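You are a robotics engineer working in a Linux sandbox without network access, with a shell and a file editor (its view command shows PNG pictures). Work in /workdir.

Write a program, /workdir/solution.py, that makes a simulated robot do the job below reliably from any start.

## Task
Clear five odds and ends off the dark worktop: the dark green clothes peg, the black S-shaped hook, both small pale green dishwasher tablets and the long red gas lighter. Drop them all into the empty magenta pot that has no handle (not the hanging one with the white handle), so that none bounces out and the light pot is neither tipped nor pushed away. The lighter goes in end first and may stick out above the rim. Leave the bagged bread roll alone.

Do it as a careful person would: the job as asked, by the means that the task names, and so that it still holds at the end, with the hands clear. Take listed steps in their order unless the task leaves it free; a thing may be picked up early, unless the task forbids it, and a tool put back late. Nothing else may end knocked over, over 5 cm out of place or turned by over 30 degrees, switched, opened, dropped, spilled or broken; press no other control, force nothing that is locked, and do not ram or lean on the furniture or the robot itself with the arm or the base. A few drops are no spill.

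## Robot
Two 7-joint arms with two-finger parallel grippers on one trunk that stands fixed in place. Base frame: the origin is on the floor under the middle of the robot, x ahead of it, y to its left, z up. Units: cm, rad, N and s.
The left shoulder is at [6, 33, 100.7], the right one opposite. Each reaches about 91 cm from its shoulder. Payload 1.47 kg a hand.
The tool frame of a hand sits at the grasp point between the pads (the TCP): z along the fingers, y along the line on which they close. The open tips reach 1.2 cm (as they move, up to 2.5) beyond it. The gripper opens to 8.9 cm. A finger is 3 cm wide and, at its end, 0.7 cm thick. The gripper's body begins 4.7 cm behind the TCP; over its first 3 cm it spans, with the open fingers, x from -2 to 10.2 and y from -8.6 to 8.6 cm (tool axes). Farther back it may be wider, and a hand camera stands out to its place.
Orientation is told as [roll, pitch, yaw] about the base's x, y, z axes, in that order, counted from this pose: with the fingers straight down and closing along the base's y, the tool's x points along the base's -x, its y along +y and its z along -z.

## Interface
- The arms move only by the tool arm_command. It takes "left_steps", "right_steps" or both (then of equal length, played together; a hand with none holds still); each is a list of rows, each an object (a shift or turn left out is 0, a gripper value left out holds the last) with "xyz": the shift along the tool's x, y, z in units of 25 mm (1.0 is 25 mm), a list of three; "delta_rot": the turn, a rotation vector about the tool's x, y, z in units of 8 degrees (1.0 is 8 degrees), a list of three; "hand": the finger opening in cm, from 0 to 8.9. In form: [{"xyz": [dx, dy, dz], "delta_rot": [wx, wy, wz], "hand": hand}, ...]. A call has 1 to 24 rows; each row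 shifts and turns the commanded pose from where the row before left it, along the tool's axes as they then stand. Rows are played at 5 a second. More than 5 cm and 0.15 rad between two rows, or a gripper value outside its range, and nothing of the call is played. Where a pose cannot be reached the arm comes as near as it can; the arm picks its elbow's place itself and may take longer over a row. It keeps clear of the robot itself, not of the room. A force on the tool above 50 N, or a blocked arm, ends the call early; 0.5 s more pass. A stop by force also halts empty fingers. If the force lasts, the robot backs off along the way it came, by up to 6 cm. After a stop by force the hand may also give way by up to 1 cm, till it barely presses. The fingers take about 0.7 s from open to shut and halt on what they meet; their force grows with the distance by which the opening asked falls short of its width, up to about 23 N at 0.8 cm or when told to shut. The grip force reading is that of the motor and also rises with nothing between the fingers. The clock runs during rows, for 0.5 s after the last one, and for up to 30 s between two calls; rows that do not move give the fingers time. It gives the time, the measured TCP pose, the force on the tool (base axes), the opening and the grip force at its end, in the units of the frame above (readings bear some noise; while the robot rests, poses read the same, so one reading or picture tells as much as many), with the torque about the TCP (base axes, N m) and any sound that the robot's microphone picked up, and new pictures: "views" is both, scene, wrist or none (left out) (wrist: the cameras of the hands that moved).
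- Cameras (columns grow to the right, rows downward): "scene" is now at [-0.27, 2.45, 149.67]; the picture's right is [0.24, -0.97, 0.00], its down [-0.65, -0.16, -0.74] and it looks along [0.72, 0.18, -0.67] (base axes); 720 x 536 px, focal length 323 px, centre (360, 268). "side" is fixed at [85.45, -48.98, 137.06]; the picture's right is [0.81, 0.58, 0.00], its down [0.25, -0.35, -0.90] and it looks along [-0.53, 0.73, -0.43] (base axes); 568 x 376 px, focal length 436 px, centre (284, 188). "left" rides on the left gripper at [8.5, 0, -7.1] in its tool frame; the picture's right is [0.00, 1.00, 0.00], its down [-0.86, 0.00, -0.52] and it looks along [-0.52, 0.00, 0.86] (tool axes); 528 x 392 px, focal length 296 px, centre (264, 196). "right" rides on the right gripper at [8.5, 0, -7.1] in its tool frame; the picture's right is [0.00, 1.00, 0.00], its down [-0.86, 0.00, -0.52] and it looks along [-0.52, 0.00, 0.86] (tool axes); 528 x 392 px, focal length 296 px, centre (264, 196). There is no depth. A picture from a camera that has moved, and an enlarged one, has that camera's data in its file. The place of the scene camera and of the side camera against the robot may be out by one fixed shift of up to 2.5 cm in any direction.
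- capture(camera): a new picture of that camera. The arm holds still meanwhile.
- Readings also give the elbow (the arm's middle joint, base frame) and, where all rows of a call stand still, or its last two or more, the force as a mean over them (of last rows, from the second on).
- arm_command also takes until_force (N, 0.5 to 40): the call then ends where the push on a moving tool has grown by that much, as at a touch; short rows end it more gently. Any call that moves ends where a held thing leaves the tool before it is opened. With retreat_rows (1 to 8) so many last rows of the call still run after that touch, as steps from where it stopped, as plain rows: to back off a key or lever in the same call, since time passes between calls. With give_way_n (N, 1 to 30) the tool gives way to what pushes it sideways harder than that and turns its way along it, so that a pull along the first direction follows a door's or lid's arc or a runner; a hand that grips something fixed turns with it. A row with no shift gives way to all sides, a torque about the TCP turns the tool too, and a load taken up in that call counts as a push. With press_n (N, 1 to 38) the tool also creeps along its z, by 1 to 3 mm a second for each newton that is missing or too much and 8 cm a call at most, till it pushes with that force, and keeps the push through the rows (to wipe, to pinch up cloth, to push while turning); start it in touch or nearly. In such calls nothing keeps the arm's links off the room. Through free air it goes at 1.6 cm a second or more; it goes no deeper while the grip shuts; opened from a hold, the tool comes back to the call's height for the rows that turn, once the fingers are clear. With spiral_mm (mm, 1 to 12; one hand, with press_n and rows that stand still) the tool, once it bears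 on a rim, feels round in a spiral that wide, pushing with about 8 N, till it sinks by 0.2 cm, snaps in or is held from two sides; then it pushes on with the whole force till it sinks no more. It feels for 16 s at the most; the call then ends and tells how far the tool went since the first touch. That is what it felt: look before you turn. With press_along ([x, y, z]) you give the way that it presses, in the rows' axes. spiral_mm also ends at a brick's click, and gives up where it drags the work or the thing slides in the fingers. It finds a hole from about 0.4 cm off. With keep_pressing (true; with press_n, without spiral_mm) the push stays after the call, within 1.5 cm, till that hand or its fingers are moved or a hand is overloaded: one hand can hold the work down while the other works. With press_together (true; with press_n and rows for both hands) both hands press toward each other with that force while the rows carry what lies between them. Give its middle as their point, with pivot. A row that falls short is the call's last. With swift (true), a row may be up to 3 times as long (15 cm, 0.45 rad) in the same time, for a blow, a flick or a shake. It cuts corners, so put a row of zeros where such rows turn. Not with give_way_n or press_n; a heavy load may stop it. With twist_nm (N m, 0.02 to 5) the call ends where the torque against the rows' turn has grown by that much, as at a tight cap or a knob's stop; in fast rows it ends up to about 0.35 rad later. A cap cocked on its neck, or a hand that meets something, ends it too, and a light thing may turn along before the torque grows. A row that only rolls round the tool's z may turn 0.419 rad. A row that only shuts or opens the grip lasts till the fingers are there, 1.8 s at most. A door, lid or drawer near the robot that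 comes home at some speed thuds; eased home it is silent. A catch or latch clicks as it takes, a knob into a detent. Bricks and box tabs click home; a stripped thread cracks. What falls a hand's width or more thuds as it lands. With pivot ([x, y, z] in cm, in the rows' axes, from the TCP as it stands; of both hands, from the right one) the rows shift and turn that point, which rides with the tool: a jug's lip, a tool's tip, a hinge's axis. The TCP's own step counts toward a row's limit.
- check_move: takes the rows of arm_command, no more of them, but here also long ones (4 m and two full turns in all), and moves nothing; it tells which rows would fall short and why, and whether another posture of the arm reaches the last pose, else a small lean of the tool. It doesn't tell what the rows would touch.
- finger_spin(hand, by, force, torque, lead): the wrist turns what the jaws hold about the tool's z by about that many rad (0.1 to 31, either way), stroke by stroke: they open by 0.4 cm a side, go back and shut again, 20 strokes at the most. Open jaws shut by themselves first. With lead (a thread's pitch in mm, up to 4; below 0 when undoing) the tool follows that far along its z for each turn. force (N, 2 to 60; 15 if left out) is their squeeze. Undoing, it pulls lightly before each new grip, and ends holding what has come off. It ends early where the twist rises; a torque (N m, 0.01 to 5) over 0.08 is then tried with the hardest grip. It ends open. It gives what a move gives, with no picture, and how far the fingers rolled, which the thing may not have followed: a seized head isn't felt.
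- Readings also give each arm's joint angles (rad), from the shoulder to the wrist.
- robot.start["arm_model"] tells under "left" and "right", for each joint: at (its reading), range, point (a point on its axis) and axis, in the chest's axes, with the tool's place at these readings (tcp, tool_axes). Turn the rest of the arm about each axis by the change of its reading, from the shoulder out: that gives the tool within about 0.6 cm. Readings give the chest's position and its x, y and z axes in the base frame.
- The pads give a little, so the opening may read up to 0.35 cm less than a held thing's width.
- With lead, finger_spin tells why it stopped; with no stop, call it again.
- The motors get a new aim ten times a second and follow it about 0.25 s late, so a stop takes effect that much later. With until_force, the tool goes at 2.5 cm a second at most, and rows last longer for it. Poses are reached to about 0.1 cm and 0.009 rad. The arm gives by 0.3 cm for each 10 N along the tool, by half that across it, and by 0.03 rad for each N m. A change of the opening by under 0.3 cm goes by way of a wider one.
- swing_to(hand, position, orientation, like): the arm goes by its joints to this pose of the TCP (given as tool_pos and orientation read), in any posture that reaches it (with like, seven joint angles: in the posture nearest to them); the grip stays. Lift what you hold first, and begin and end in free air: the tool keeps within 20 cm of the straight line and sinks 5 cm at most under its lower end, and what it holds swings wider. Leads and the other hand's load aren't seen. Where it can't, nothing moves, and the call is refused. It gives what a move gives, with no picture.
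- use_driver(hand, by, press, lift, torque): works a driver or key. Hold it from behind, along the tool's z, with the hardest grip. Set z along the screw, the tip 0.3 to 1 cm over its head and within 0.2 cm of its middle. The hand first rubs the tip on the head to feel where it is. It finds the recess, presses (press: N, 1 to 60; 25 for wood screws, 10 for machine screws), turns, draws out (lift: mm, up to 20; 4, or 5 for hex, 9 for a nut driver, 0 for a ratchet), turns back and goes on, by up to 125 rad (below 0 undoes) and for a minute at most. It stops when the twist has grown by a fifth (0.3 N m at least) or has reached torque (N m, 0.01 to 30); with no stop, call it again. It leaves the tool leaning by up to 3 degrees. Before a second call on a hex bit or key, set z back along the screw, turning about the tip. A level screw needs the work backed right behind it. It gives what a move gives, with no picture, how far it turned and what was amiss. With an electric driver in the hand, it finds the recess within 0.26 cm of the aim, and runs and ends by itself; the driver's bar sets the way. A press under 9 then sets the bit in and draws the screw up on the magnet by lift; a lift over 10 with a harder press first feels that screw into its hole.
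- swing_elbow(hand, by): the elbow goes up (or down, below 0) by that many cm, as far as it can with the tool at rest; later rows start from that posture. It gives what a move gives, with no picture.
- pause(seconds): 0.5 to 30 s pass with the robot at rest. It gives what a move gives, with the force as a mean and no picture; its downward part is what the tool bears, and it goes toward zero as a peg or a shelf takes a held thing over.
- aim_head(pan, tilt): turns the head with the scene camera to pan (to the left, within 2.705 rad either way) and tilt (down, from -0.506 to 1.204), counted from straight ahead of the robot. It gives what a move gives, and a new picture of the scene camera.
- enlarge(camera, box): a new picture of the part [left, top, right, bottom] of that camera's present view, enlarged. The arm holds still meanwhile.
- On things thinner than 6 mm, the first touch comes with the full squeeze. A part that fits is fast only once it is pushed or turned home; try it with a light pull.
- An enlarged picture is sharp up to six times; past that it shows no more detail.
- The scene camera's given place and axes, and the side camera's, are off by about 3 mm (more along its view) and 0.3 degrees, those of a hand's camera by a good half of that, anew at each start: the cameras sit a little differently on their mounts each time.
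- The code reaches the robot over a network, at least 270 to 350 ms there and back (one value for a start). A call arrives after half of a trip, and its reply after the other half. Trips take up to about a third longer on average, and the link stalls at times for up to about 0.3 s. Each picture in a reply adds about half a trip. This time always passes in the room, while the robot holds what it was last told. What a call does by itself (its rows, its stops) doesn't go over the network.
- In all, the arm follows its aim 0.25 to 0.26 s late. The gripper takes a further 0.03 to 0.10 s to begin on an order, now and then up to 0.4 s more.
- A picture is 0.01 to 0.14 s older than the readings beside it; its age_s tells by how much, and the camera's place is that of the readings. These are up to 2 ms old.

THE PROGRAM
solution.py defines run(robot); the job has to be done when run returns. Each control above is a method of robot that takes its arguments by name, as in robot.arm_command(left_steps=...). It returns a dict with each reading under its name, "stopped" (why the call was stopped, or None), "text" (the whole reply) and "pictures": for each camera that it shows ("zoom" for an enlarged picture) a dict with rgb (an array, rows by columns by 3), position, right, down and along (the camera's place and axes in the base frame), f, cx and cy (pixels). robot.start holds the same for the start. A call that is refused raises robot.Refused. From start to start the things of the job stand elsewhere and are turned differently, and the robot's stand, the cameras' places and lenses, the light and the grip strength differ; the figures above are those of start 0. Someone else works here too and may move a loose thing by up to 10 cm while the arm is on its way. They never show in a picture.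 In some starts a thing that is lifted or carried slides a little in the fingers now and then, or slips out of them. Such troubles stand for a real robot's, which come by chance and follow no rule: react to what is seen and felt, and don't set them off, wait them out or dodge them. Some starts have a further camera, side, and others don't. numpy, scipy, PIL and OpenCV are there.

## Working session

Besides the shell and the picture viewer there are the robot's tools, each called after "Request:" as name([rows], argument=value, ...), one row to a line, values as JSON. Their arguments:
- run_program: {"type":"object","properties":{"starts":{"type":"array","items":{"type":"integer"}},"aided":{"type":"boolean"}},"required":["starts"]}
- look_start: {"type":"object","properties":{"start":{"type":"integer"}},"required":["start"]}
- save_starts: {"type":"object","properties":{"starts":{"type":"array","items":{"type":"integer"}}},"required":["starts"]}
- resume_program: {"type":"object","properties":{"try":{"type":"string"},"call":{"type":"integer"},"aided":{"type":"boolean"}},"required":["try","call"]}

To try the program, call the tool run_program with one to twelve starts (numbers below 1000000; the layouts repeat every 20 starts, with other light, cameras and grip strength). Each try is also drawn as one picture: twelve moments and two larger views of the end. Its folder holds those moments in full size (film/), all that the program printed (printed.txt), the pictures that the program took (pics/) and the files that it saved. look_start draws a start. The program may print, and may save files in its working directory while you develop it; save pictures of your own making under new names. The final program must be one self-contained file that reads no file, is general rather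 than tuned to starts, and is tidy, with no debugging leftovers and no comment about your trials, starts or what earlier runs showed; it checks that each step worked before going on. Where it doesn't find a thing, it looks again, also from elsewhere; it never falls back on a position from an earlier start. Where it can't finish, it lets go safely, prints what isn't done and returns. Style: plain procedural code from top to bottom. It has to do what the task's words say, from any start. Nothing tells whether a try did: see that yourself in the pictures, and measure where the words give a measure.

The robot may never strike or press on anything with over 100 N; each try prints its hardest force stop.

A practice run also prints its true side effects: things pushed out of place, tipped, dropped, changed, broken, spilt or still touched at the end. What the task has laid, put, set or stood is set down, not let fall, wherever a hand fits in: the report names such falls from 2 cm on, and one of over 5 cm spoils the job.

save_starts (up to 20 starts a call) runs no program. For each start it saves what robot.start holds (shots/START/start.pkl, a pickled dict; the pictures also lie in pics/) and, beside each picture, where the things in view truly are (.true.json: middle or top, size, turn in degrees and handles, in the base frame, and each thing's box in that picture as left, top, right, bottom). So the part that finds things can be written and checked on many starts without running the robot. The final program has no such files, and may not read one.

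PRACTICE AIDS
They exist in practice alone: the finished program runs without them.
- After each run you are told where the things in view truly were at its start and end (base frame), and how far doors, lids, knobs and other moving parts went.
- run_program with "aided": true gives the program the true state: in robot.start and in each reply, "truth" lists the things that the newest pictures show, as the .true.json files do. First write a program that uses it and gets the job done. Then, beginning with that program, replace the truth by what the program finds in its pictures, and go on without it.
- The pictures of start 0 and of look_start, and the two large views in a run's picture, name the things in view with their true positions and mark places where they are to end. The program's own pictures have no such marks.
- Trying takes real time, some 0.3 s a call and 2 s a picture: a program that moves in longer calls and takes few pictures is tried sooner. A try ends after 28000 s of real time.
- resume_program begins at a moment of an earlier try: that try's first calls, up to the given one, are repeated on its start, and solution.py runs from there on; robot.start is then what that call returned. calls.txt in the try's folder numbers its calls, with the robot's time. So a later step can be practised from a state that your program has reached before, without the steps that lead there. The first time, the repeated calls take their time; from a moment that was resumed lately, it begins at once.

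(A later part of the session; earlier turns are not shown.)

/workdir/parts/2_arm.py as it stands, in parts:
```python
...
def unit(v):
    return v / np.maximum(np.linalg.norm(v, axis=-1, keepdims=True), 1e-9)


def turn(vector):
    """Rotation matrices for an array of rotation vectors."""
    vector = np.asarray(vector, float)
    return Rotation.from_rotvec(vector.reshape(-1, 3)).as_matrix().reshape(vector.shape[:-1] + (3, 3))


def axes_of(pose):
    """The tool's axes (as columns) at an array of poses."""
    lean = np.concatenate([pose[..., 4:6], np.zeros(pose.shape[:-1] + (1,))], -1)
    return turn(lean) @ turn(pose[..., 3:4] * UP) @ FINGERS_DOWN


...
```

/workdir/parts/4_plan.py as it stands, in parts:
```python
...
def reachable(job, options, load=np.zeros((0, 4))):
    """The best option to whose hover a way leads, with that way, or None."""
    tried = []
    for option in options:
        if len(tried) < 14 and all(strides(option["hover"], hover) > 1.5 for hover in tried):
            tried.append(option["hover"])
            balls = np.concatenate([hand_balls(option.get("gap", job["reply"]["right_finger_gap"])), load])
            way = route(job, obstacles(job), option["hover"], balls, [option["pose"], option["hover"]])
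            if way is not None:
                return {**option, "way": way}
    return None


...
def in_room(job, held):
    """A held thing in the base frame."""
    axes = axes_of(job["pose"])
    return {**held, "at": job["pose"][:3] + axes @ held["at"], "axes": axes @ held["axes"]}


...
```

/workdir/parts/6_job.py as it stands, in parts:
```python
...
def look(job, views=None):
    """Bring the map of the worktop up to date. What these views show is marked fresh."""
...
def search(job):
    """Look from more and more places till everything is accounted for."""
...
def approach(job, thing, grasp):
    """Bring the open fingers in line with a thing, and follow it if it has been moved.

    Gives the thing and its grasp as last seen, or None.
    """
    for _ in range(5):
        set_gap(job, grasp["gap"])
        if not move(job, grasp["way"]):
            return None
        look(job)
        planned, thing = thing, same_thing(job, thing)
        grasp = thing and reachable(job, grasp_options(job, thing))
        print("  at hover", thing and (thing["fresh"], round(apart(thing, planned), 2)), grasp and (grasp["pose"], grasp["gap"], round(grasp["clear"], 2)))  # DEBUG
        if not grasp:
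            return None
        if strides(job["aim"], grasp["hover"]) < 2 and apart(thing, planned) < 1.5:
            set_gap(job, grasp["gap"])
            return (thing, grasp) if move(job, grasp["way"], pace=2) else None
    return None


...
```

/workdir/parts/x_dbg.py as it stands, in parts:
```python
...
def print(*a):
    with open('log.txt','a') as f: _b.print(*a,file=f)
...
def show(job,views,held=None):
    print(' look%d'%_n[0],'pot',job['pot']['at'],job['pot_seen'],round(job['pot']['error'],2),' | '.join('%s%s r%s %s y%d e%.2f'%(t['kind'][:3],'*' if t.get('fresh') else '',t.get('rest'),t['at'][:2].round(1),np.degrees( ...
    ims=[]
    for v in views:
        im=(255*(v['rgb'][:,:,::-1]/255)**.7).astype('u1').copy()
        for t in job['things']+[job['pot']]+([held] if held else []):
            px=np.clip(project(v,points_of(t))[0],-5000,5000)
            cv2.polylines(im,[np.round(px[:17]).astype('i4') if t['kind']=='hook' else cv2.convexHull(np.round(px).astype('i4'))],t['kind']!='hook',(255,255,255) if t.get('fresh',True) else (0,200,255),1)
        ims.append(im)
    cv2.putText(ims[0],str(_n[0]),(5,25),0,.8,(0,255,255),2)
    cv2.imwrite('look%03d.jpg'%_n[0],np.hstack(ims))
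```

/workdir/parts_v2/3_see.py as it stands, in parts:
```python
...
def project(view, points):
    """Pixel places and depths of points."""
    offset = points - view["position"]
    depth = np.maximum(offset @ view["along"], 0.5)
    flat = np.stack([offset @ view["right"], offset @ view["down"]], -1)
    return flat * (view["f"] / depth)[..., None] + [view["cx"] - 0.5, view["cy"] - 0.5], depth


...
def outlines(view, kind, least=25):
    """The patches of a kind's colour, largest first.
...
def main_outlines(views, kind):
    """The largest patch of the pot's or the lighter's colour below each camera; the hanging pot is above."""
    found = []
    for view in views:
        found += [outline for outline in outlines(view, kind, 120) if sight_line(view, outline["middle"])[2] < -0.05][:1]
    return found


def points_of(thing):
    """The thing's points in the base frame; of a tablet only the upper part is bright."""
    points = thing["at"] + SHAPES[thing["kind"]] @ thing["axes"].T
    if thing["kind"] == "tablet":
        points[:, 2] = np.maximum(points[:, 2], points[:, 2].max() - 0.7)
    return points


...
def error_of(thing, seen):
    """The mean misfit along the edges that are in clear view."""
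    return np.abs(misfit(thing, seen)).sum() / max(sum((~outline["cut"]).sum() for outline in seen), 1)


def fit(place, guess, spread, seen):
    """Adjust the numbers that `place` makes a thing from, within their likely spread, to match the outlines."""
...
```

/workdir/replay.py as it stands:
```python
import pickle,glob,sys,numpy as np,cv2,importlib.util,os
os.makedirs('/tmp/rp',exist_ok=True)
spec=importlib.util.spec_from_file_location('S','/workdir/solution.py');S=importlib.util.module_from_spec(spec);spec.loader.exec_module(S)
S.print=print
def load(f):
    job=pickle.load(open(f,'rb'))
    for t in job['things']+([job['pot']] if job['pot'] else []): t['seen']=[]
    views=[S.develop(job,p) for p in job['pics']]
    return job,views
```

View /tmp/m.jpg

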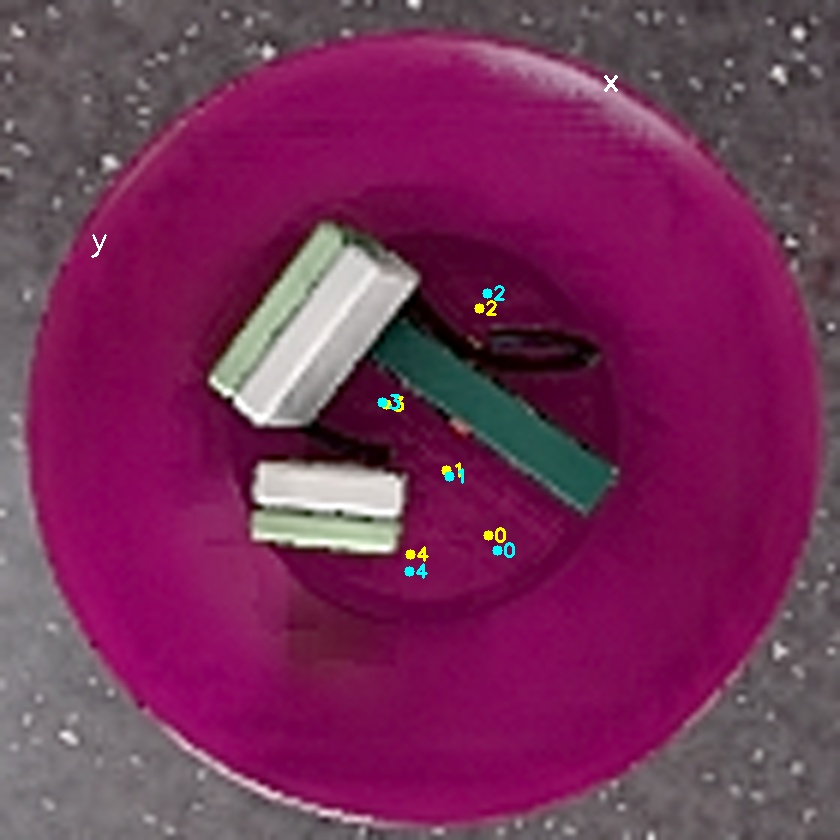

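```bash
cd /workdir && cat > /tmp/t6.py <<'EOF'
import sys,re; sys.path.insert(0,'/workdir')
from replay import *
np.set_printoptions(precision=2,suppress=True,linewidth=200)
ims=[]
for lf in sorted(glob.glob('/workdir/runs/01[1-3]*/log.txt')):
    L=open(lf).read().split('\n');d=os.path.dirname(lf)
    grasp=None
    for k,l in enumerate(L):
        if l.startswith('  at hover') and 'array' in l:
            grasp=np.array(eval(re.search(r'array\((\[.*?\])\)',l).group(1)))
        if l.startswith('   held'):
            i=int(re.match(r' look(\d+)',L[k+1]).group(1))
            job,views=load(d+'/look%03d.pkl'%i)
            ax=S.axes_of(grasp); shaft=ax.T@S.UP
            at=ax.T@(0.8*ax[:,2]*[1,1,0]-16*S.UP)
            gap=job['reply']['right_finger_gap']
            shaft=S.unit(shaft*[1,0,1]); wide=np.cross([0,1,0],shaft) if gap<2.35 else np.array([0,1.,0])
            held={'kind':'lighter','at':at*[1,0,1],'axes':np.stack([wide,np.cross(shaft,wide),shaft],1)}
            def place(n):
                sp=S.turn([0,n[2],0])
                return S.in_room(job,{**held,'at':sp@held['at']+[n[0],0,n[1]],'axes':sp@held['axes']})
            seen=S.main_outlines(views,'lighter')
            f=S.fit(place,np.zeros(3),np.array([.6,.6,.15]),seen)
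            f1=S.fit(place,np.zeros(3),np.array([.6,.6,.15]),seen[:1])
            print(d[-7:],i,gap,len(seen),'e0 %.2f e %.2f'%(S.error_of(place(np.zeros(3)),seen),f['error']),f['at']-place(np.zeros(3))['at'],'right only',f1['at']-place(np.zeros(3))['at'],'old',l[8:32])
            v=views[1]
            im=(255*(v['rgb'][:,:,::-1]/255)**.7).astype('u1')
            c=S.project(v,job['pose'][:3]-np.array([0,0,8.]))[0].astype(int)
            x0=int(np.clip(c[0]-25,0,528-50));y0=int(np.clip(c[1]-55,0,392-110))
            K=4
            cr=cv2.resize(im[y0:y0+110,x0:x0+50],None,fx=K,fy=K,interpolation=cv2.INTER_CUBIC)
            for t,col in ((place(np.zeros(3)),(255,255,0)),(f,(0,255,0))):
                for z in (0,6.8):
                    p=(S.project(v,t['at']+z*t['axes'][:,2])[0]-[x0,y0]+.5)*K
                    cv2.circle(cr,tuple(p.astype(int)),3,col,-1)
            cr=cr[::-1,::-1].copy()
            cv2.putText(cr,d[-2:]+':%d'%i,(5,20),0,.6,(0,255,255),2)
            ims.append(cr)
while len(ims)%10: ims.append(0*ims[0])
cv2.imwrite('/tmp/m.jpg',np.vstack([np.hstack(ims[i:i+10]) for i in range(0,len(ims),10)]))
EOF
python3 /tmp/t6.py
```

```text
start42 19 2.17 1 e0 0.66 e 0.60 [-0.07 -0.12 -0.07] right only [-0.07 -0.12 -0.07] old 9.99 [-0.1  -0.42 -0.  ]
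start43 19 2.05 1 e0 0.95 e 0.25 [0.17 0.21 0.59] right only [0.17 0.21 0.59] old 1.53 [-0.1  -0.09 -0.01]
start44 20 2.04 1 e0 1.83 e 0.86 [-0.46  0.   -0.02] right only [-0.46  0.   -0.02] old 1.82 [-0.12  0.15 -0.01]
start45 19 2.75 1 e0 0.82 e 0.44 [0.21 0.08 0.8 ] right only [0.21 0.08 0.8 ] old 0.93 [-0.07 -0.01  0.38]
start47 22 1.96 1 e0 3.97 e 0.31 [-4.28 -2.42  1.08] right only [-4.28 -2.42  1.08] old 0.74 [-0.03 -0.1  -0.01]
start47 23 1.96 1 e0 4.05 e 0.43 [-2.91 -2.95  0.33] right only [-2.91 -2.95  0.33] old 1.47 [-0.06  0.01 -0.  ]
start48 21 2.04 1 e0 1.57 e 0.82 [-0.39 -0.39  0.46] right only [-0.39 -0.39  0.46] old 0.29 [ 0.01 -0.59  0.19]
start48 22 2.0 1 e0 1.55 e 1.67 [-0.22 -0.22  0.14] right only [-0.22 -0.22  0.14] old 0.21 [-0.05 -0.08 -0.03]
start49 20 2.08 1 e0 0.39 e 0.33 [-0.24 -0.01  0.31] right only [-0.24 -0.01  0.31] old 0.26 [-0.06  0.11  0.14]
start50 19 2.16 1 e0 1.66 e 0.78 [0.09 0.11 0.41] right only [0.09 0.11 0.41] old 0.19 [-0.3  -0.37  0.04]
start51 19 2.21 1 e0 2.09 e 0.32 [-0.02 -0.02  0.18] right only [-0.02 -0.02  0.18] old 0.11 [ 0.21 -0.01  0.02]
start52 19 2.13 1 e0 0.39 e 0.13 [-0.13 -0.14  0.15] right only [-0.13 -0.14  0.15] old 0.06 [-0.27  0.03  0.01]
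start53 19 2.05 1 e0 0.51 e 0.21 [0.02 0.16 0.37] right only [0.02 0.16 0.37] old 0.04 [ 0.11 -0.06  0.03]
start55 20 2.04 1 e0 0.98 e 0.52 [0.03 0.02 0.24] right only [0.03 0.02 0.24] old 0.23 [-0.01 -0.06  0.12]
start56 20 2.15 1 e0 0.35 e 0.06 [0.4  0.11 0.03] right only [0.4  0.11 0.03] old 0.05 [-0.1   0.05  0.01]
start57 22 2.04 1 e0 0.41 e 0.10 [-0.09 -0.05  0.01] right only [-0.09 -0.05  0.01] old 0.1 [-0.13  0.01  0.03] 
start58 20 2.2 1 e0 1.21 e 0.44 [ 0.17  0.68 -0.32] right only [ 0.17  0.68 -0.32] old 0.39 [-0.58  0.73 -0.18]
start58 21 2.2 1 e0 0.42 e 0.31 [0.   0.01 0.15] right only [0.   0.01 0.15] old 0.1 [-0.01 -0.71  0.25] 
start58 22 2.2 1 e0 0.45 e 0.23 [-0.01 -0.03  0.13] right only [-0.01 -0.03  0.13] old 0.23 [-0.3  -0.11  0.06]
start58 23 2.07 1 e0 1.55 e 0.49 [-0.31 -1.09  0.21] right only [-0.31 -1.09  0.21] old 0.28 [-0.85 -0.81  0.12]
start59 20 2.41 1 e0 1.23 e 0.52 [ 0.26 -0.12  1.47] right only [ 0.26 -0.12  1.47] old 0.21 [ 0.47 -0.18  0.76]
start59 21 2.41 1 e0 1.72 e 0.85 [-1.16 -2.02  0.15] right only [-1.16 -2.02  0.15] old 0.5 [ 0.01 -0.18 -0.49] 
start66 20 2.05 1 e0 0.70 e 0.40 [0.05 0.13 0.4 ] right only [0.05 0.13 0.4 ] old 0.17 [-0.01  0.07  0.17]
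start73 19 2.08 1 e0 1.16 e 0.43 [0.53 0.1  1.19] right only [0.53 0.1  1.19] old 0.12 [-0.07 -1.58  0.21]
start73 20 2.06 1 e0 1.18 e 0.28 [0.21 0.14 0.84] right only [0.21 0.14 0.84] old 0.06 [ 0.05 -0.09  0.04]
start73 21 2.06 1 e0 0.82 e 0.26 [-0.01 -0.05  0.66] right only [-0.01 -0.05  0.66] old 0.16 [-0.17  0.08  0.12]
start73 22 2.06 1 e0 1.02 e 0.28 [0.37 0.22 0.65] right only [0.37 0.22 0.65] old 0.04 [-0.06 -0.27  0.08]
start73 23 2.06 1 e0 1.04 e 0.36 [0.37 0.13 0.81] right only [0.37 0.13 0.81] old 0.05 [0.11 0.02 0.02] [0
start73 27 2.07 1 e0 0.96 e 0.61 [0.27 0.22 0.9 ] right only [0.27 0.22 0.9 ] old 0.09 [ 0.06 -0.06  0.06]
```

View /tmp/m.jpg

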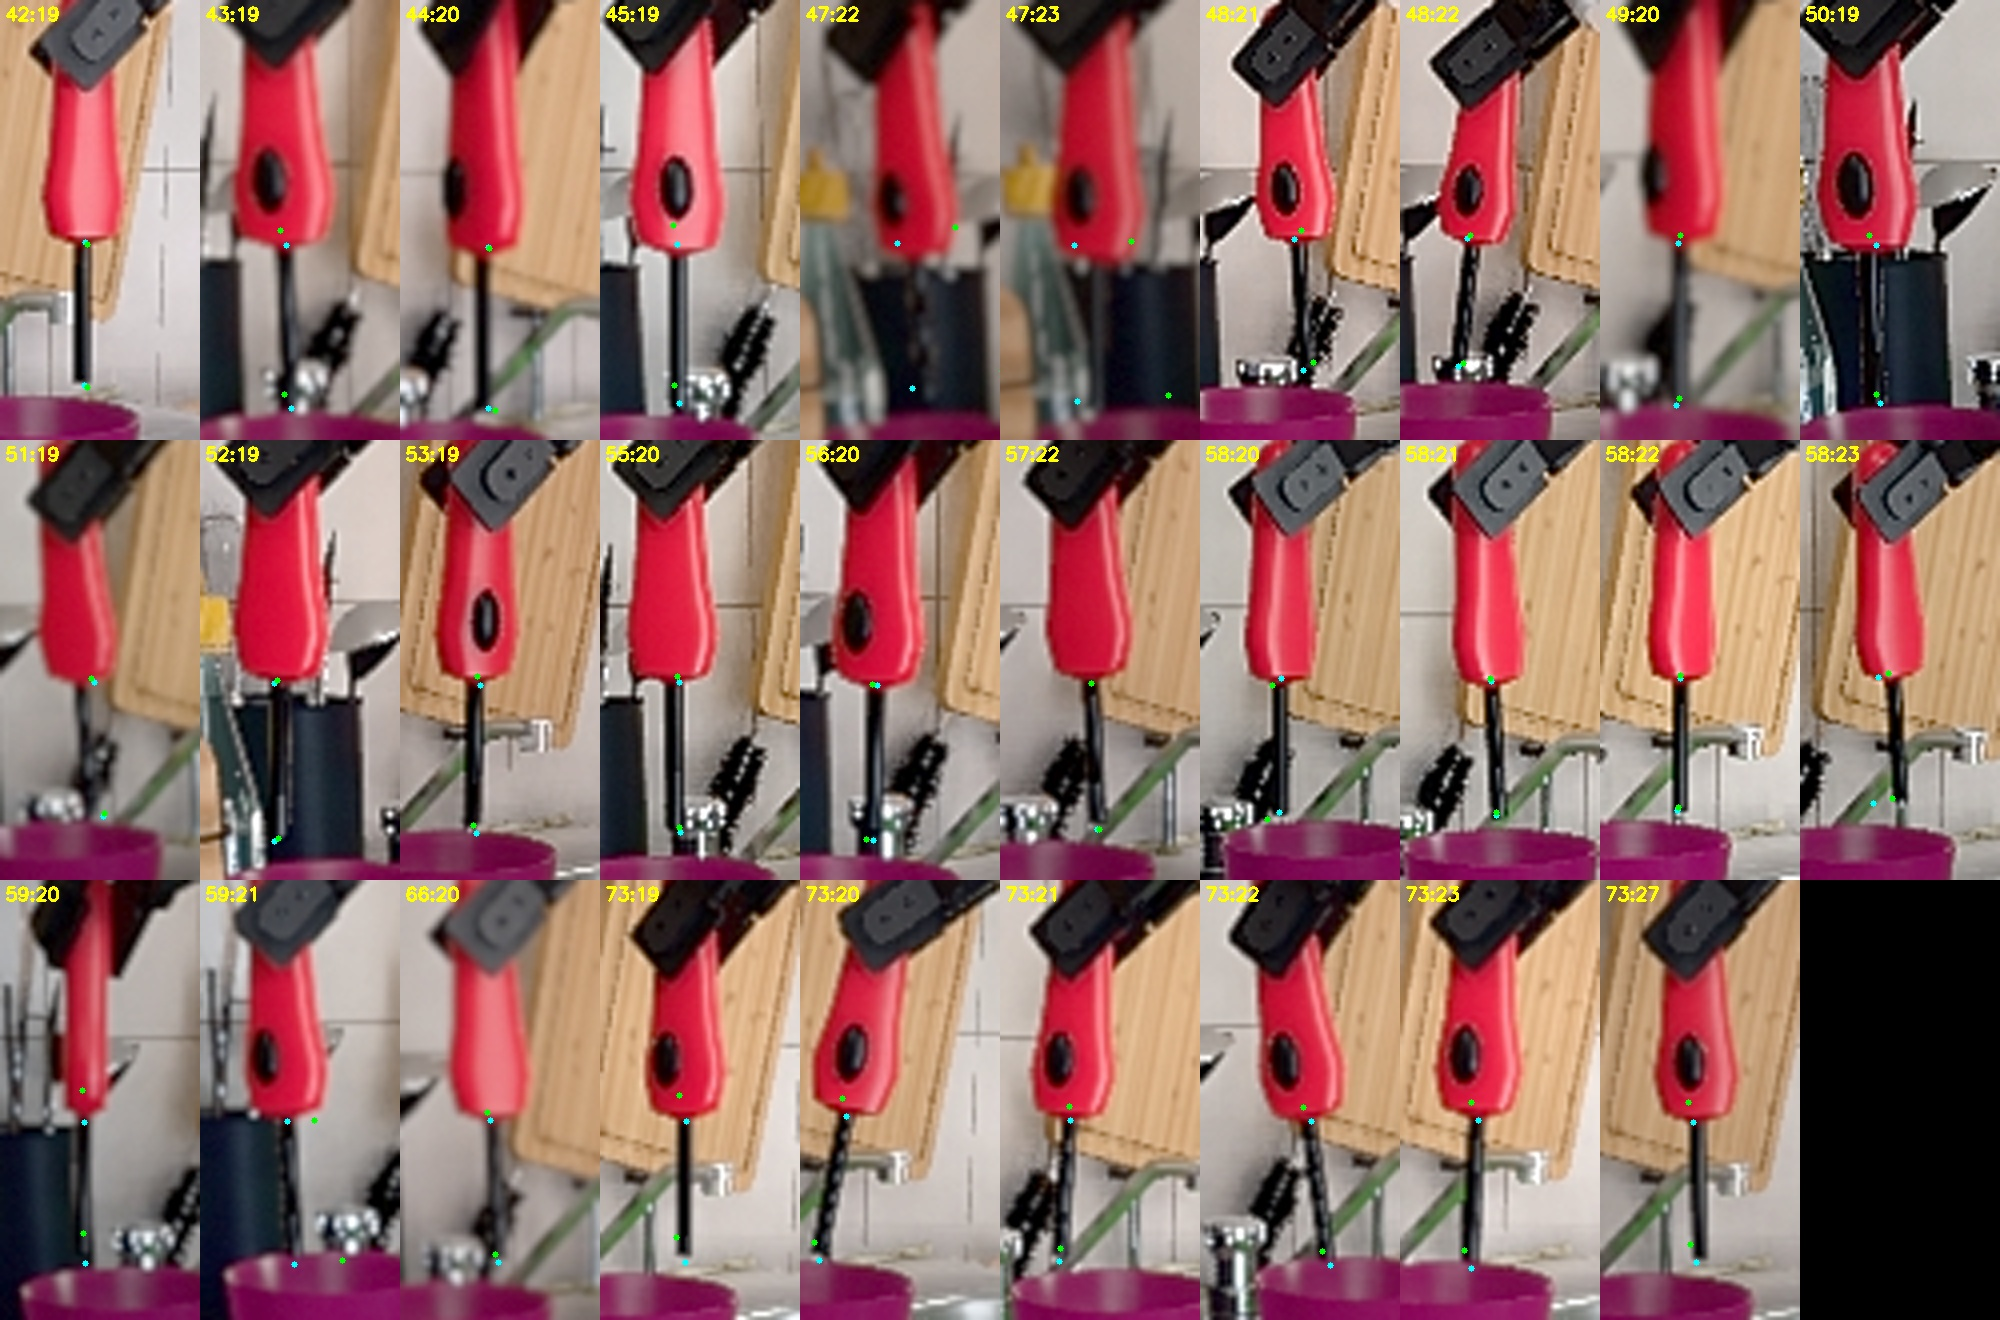

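```bash
cd /workdir && python3 - <<'EOF'
s=open('/tmp/t6.py').read()
s=s.replace("seen=S.main_outlines(views,'lighter')","""seen=[]
            for v in views:
                mid=S.project(v,S.points_of(place(np.zeros(3))).mean(0))[0]
                seen+=sorted(S.outlines(v,'lighter',120),key=lambda o:np.linalg.norm(o['middle']-mid))[:1]""")
s=s.replace("np.array([.6,.6,.15]),seen)","np.array([.4,.4,.15]),seen)")
s=s.replace("f1=S.fit(place,np.zeros(3),np.array([.6,.6,.15]),seen[:1])","f1=S.fit(place,np.zeros(3),np.array([.3,.3,.15]),seen[1:])").replace('right only','left only').replace(",'old',l[8:32]",",[o['cut'].sum() for o in seen]")
open('/tmp/t6.py','w').write(s)
EOF
python3 /tmp/t6.py | sed 's/np.int64//g'
```

```text
start42 19 2.17 2 e0 0.92 e 0.69 [0.05 0.05 0.36] left only [0.16 0.25 0.35] [(16), (11)]
start43 19 2.05 2 e0 0.81 e 0.51 [0.1  0.11 0.18] left only [0.21 0.22 0.11] [(24), (11)]
start44 20 2.04 2 e0 1.39 e 0.80 [-0.31 -0.    0.01] left only [ 0.7   0.   -0.01] [(19), (12)]
start45 19 2.75 2 e0 1.07 e 0.94 [-0.11 -0.05 -0.18] left only [-0.06 -0.02 -0.33] [(20), (11)]
start47 22 1.96 2 e0 3.16 e 0.58 [-0.46 -0.3  -0.54] left only [-0.86 -0.52 -0.51] [(24), (12)]
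start47 23 1.96 2 e0 3.42 e 1.37 [-1.93 -1.91 -0.31] left only [-1.04 -0.99 -0.58] [(23), (11)]
start48 21 2.04 2 e0 1.12 e 0.82 [-0.14 -0.14  0.11] left only [-0.13 -0.13  0.04] [(15), (11)]
start48 22 2.0 2 e0 1.43 e 0.98 [-0.55 -0.55 -0.18] left only [-0.57 -0.57 -0.19] [(19), (12)]
start49 20 2.08 2 e0 0.65 e 0.51 [-0.26 -0.01  0.28] left only [-0.02 -0.01  0.25] [(21), (12)]
start50 19 2.16 2 e0 1.24 e 0.48 [0.15 0.15 0.01] left only [0.44 0.43 0.02] [(23), (11)]
start51 19 2.21 2 e0 1.76 e 0.53 [0.65 0.66 0.23] left only [0.73 0.74 0.24] [(22), (11)]
start52 19 2.13 2 e0 0.76 e 0.47 [-0.38 -0.39  0.25] left only [-0.35 -0.36  0.22] [(20), (11)]
start53 19 2.05 2 e0 1.07 e 0.72 [0.03 0.21 0.58] left only [0.1  0.48 0.55] [(24), (11)]
start55 20 2.04 2 e0 0.99 e 0.45 [0.35 0.33 0.16] left only [0.5  0.49 0.15] [(21), (11)]
start56 20 2.15 2 e0 0.43 e 0.38 [0.16 0.04 0.06] left only [0.19 0.05 0.06] [(24), (11)]
start57 22 2.04 2 e0 0.93 e 0.58 [-0.04 -0.    0.45] left only [0.21 0.14 0.45] [(21), (11)]
start58 20 2.2 2 e0 0.87 e 0.70 [0.13 0.48 0.1 ] left only [0.06 0.2  0.11] [(15), (11)]
start58 21 2.2 2 e0 0.61 e 0.52 [0.02 0.09 0.19] left only [0.04 0.15 0.17] [(22), (12)]
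start58 22 2.2 2 e0 0.69 e 0.59 [ 0.   -0.    0.26] left only [0.03 0.1  0.24] [(20), (12)]
start58 23 2.07 2 e0 1.28 e 0.56 [-0.35 -1.17  0.34] left only [-0.41 -1.4   0.35] [(18), (12)]
start59 20 2.41 2 e0 1.70 e 1.13 [-0.72 -0.08  1.03] left only [-1.08 -0.06  0.8 ] [(21), (12)]
start59 21 2.41 2 e0 1.42 e 0.94 [-0.16 -0.29  0.2 ] left only [-0.13 -0.25  0.15] [(20), (11)]
start66 20 2.05 2 e0 0.77 e 0.49 [ 0.01 -0.03  0.33] left only [0.03 0.04 0.28] [(20), (12)]
start73 19 2.08 2 e0 1.31 e 0.70 [-0.1  -0.05  0.58] left only [0.27 0.06 0.45] [(24), (11)]
start73 20 2.06 2 e0 1.41 e 0.62 [-0.12 -0.17  0.52] left only [0.11 0.06 0.51] [(24), (12)]
start73 21 2.06 2 e0 0.97 e 0.52 [0.05 0.   0.4 ] left only [0.3  0.15 0.35] [(21), (12)]
start73 22 2.06 2 e0 1.13 e 0.55 [0.27 0.16 0.39] left only [0.51 0.29 0.27] [(24), (12)]
start73 23 2.06 2 e0 1.32 e 0.66 [-0.11 -0.11  0.56] left only [0.14 0.04 0.48] [(23), (12)]
start73 27 2.07 2 e0 1.17 e 0.72 [-0.22 -0.25  0.49] left only [-0.25 -0.27  0.4 ] [(21), (11)]
```

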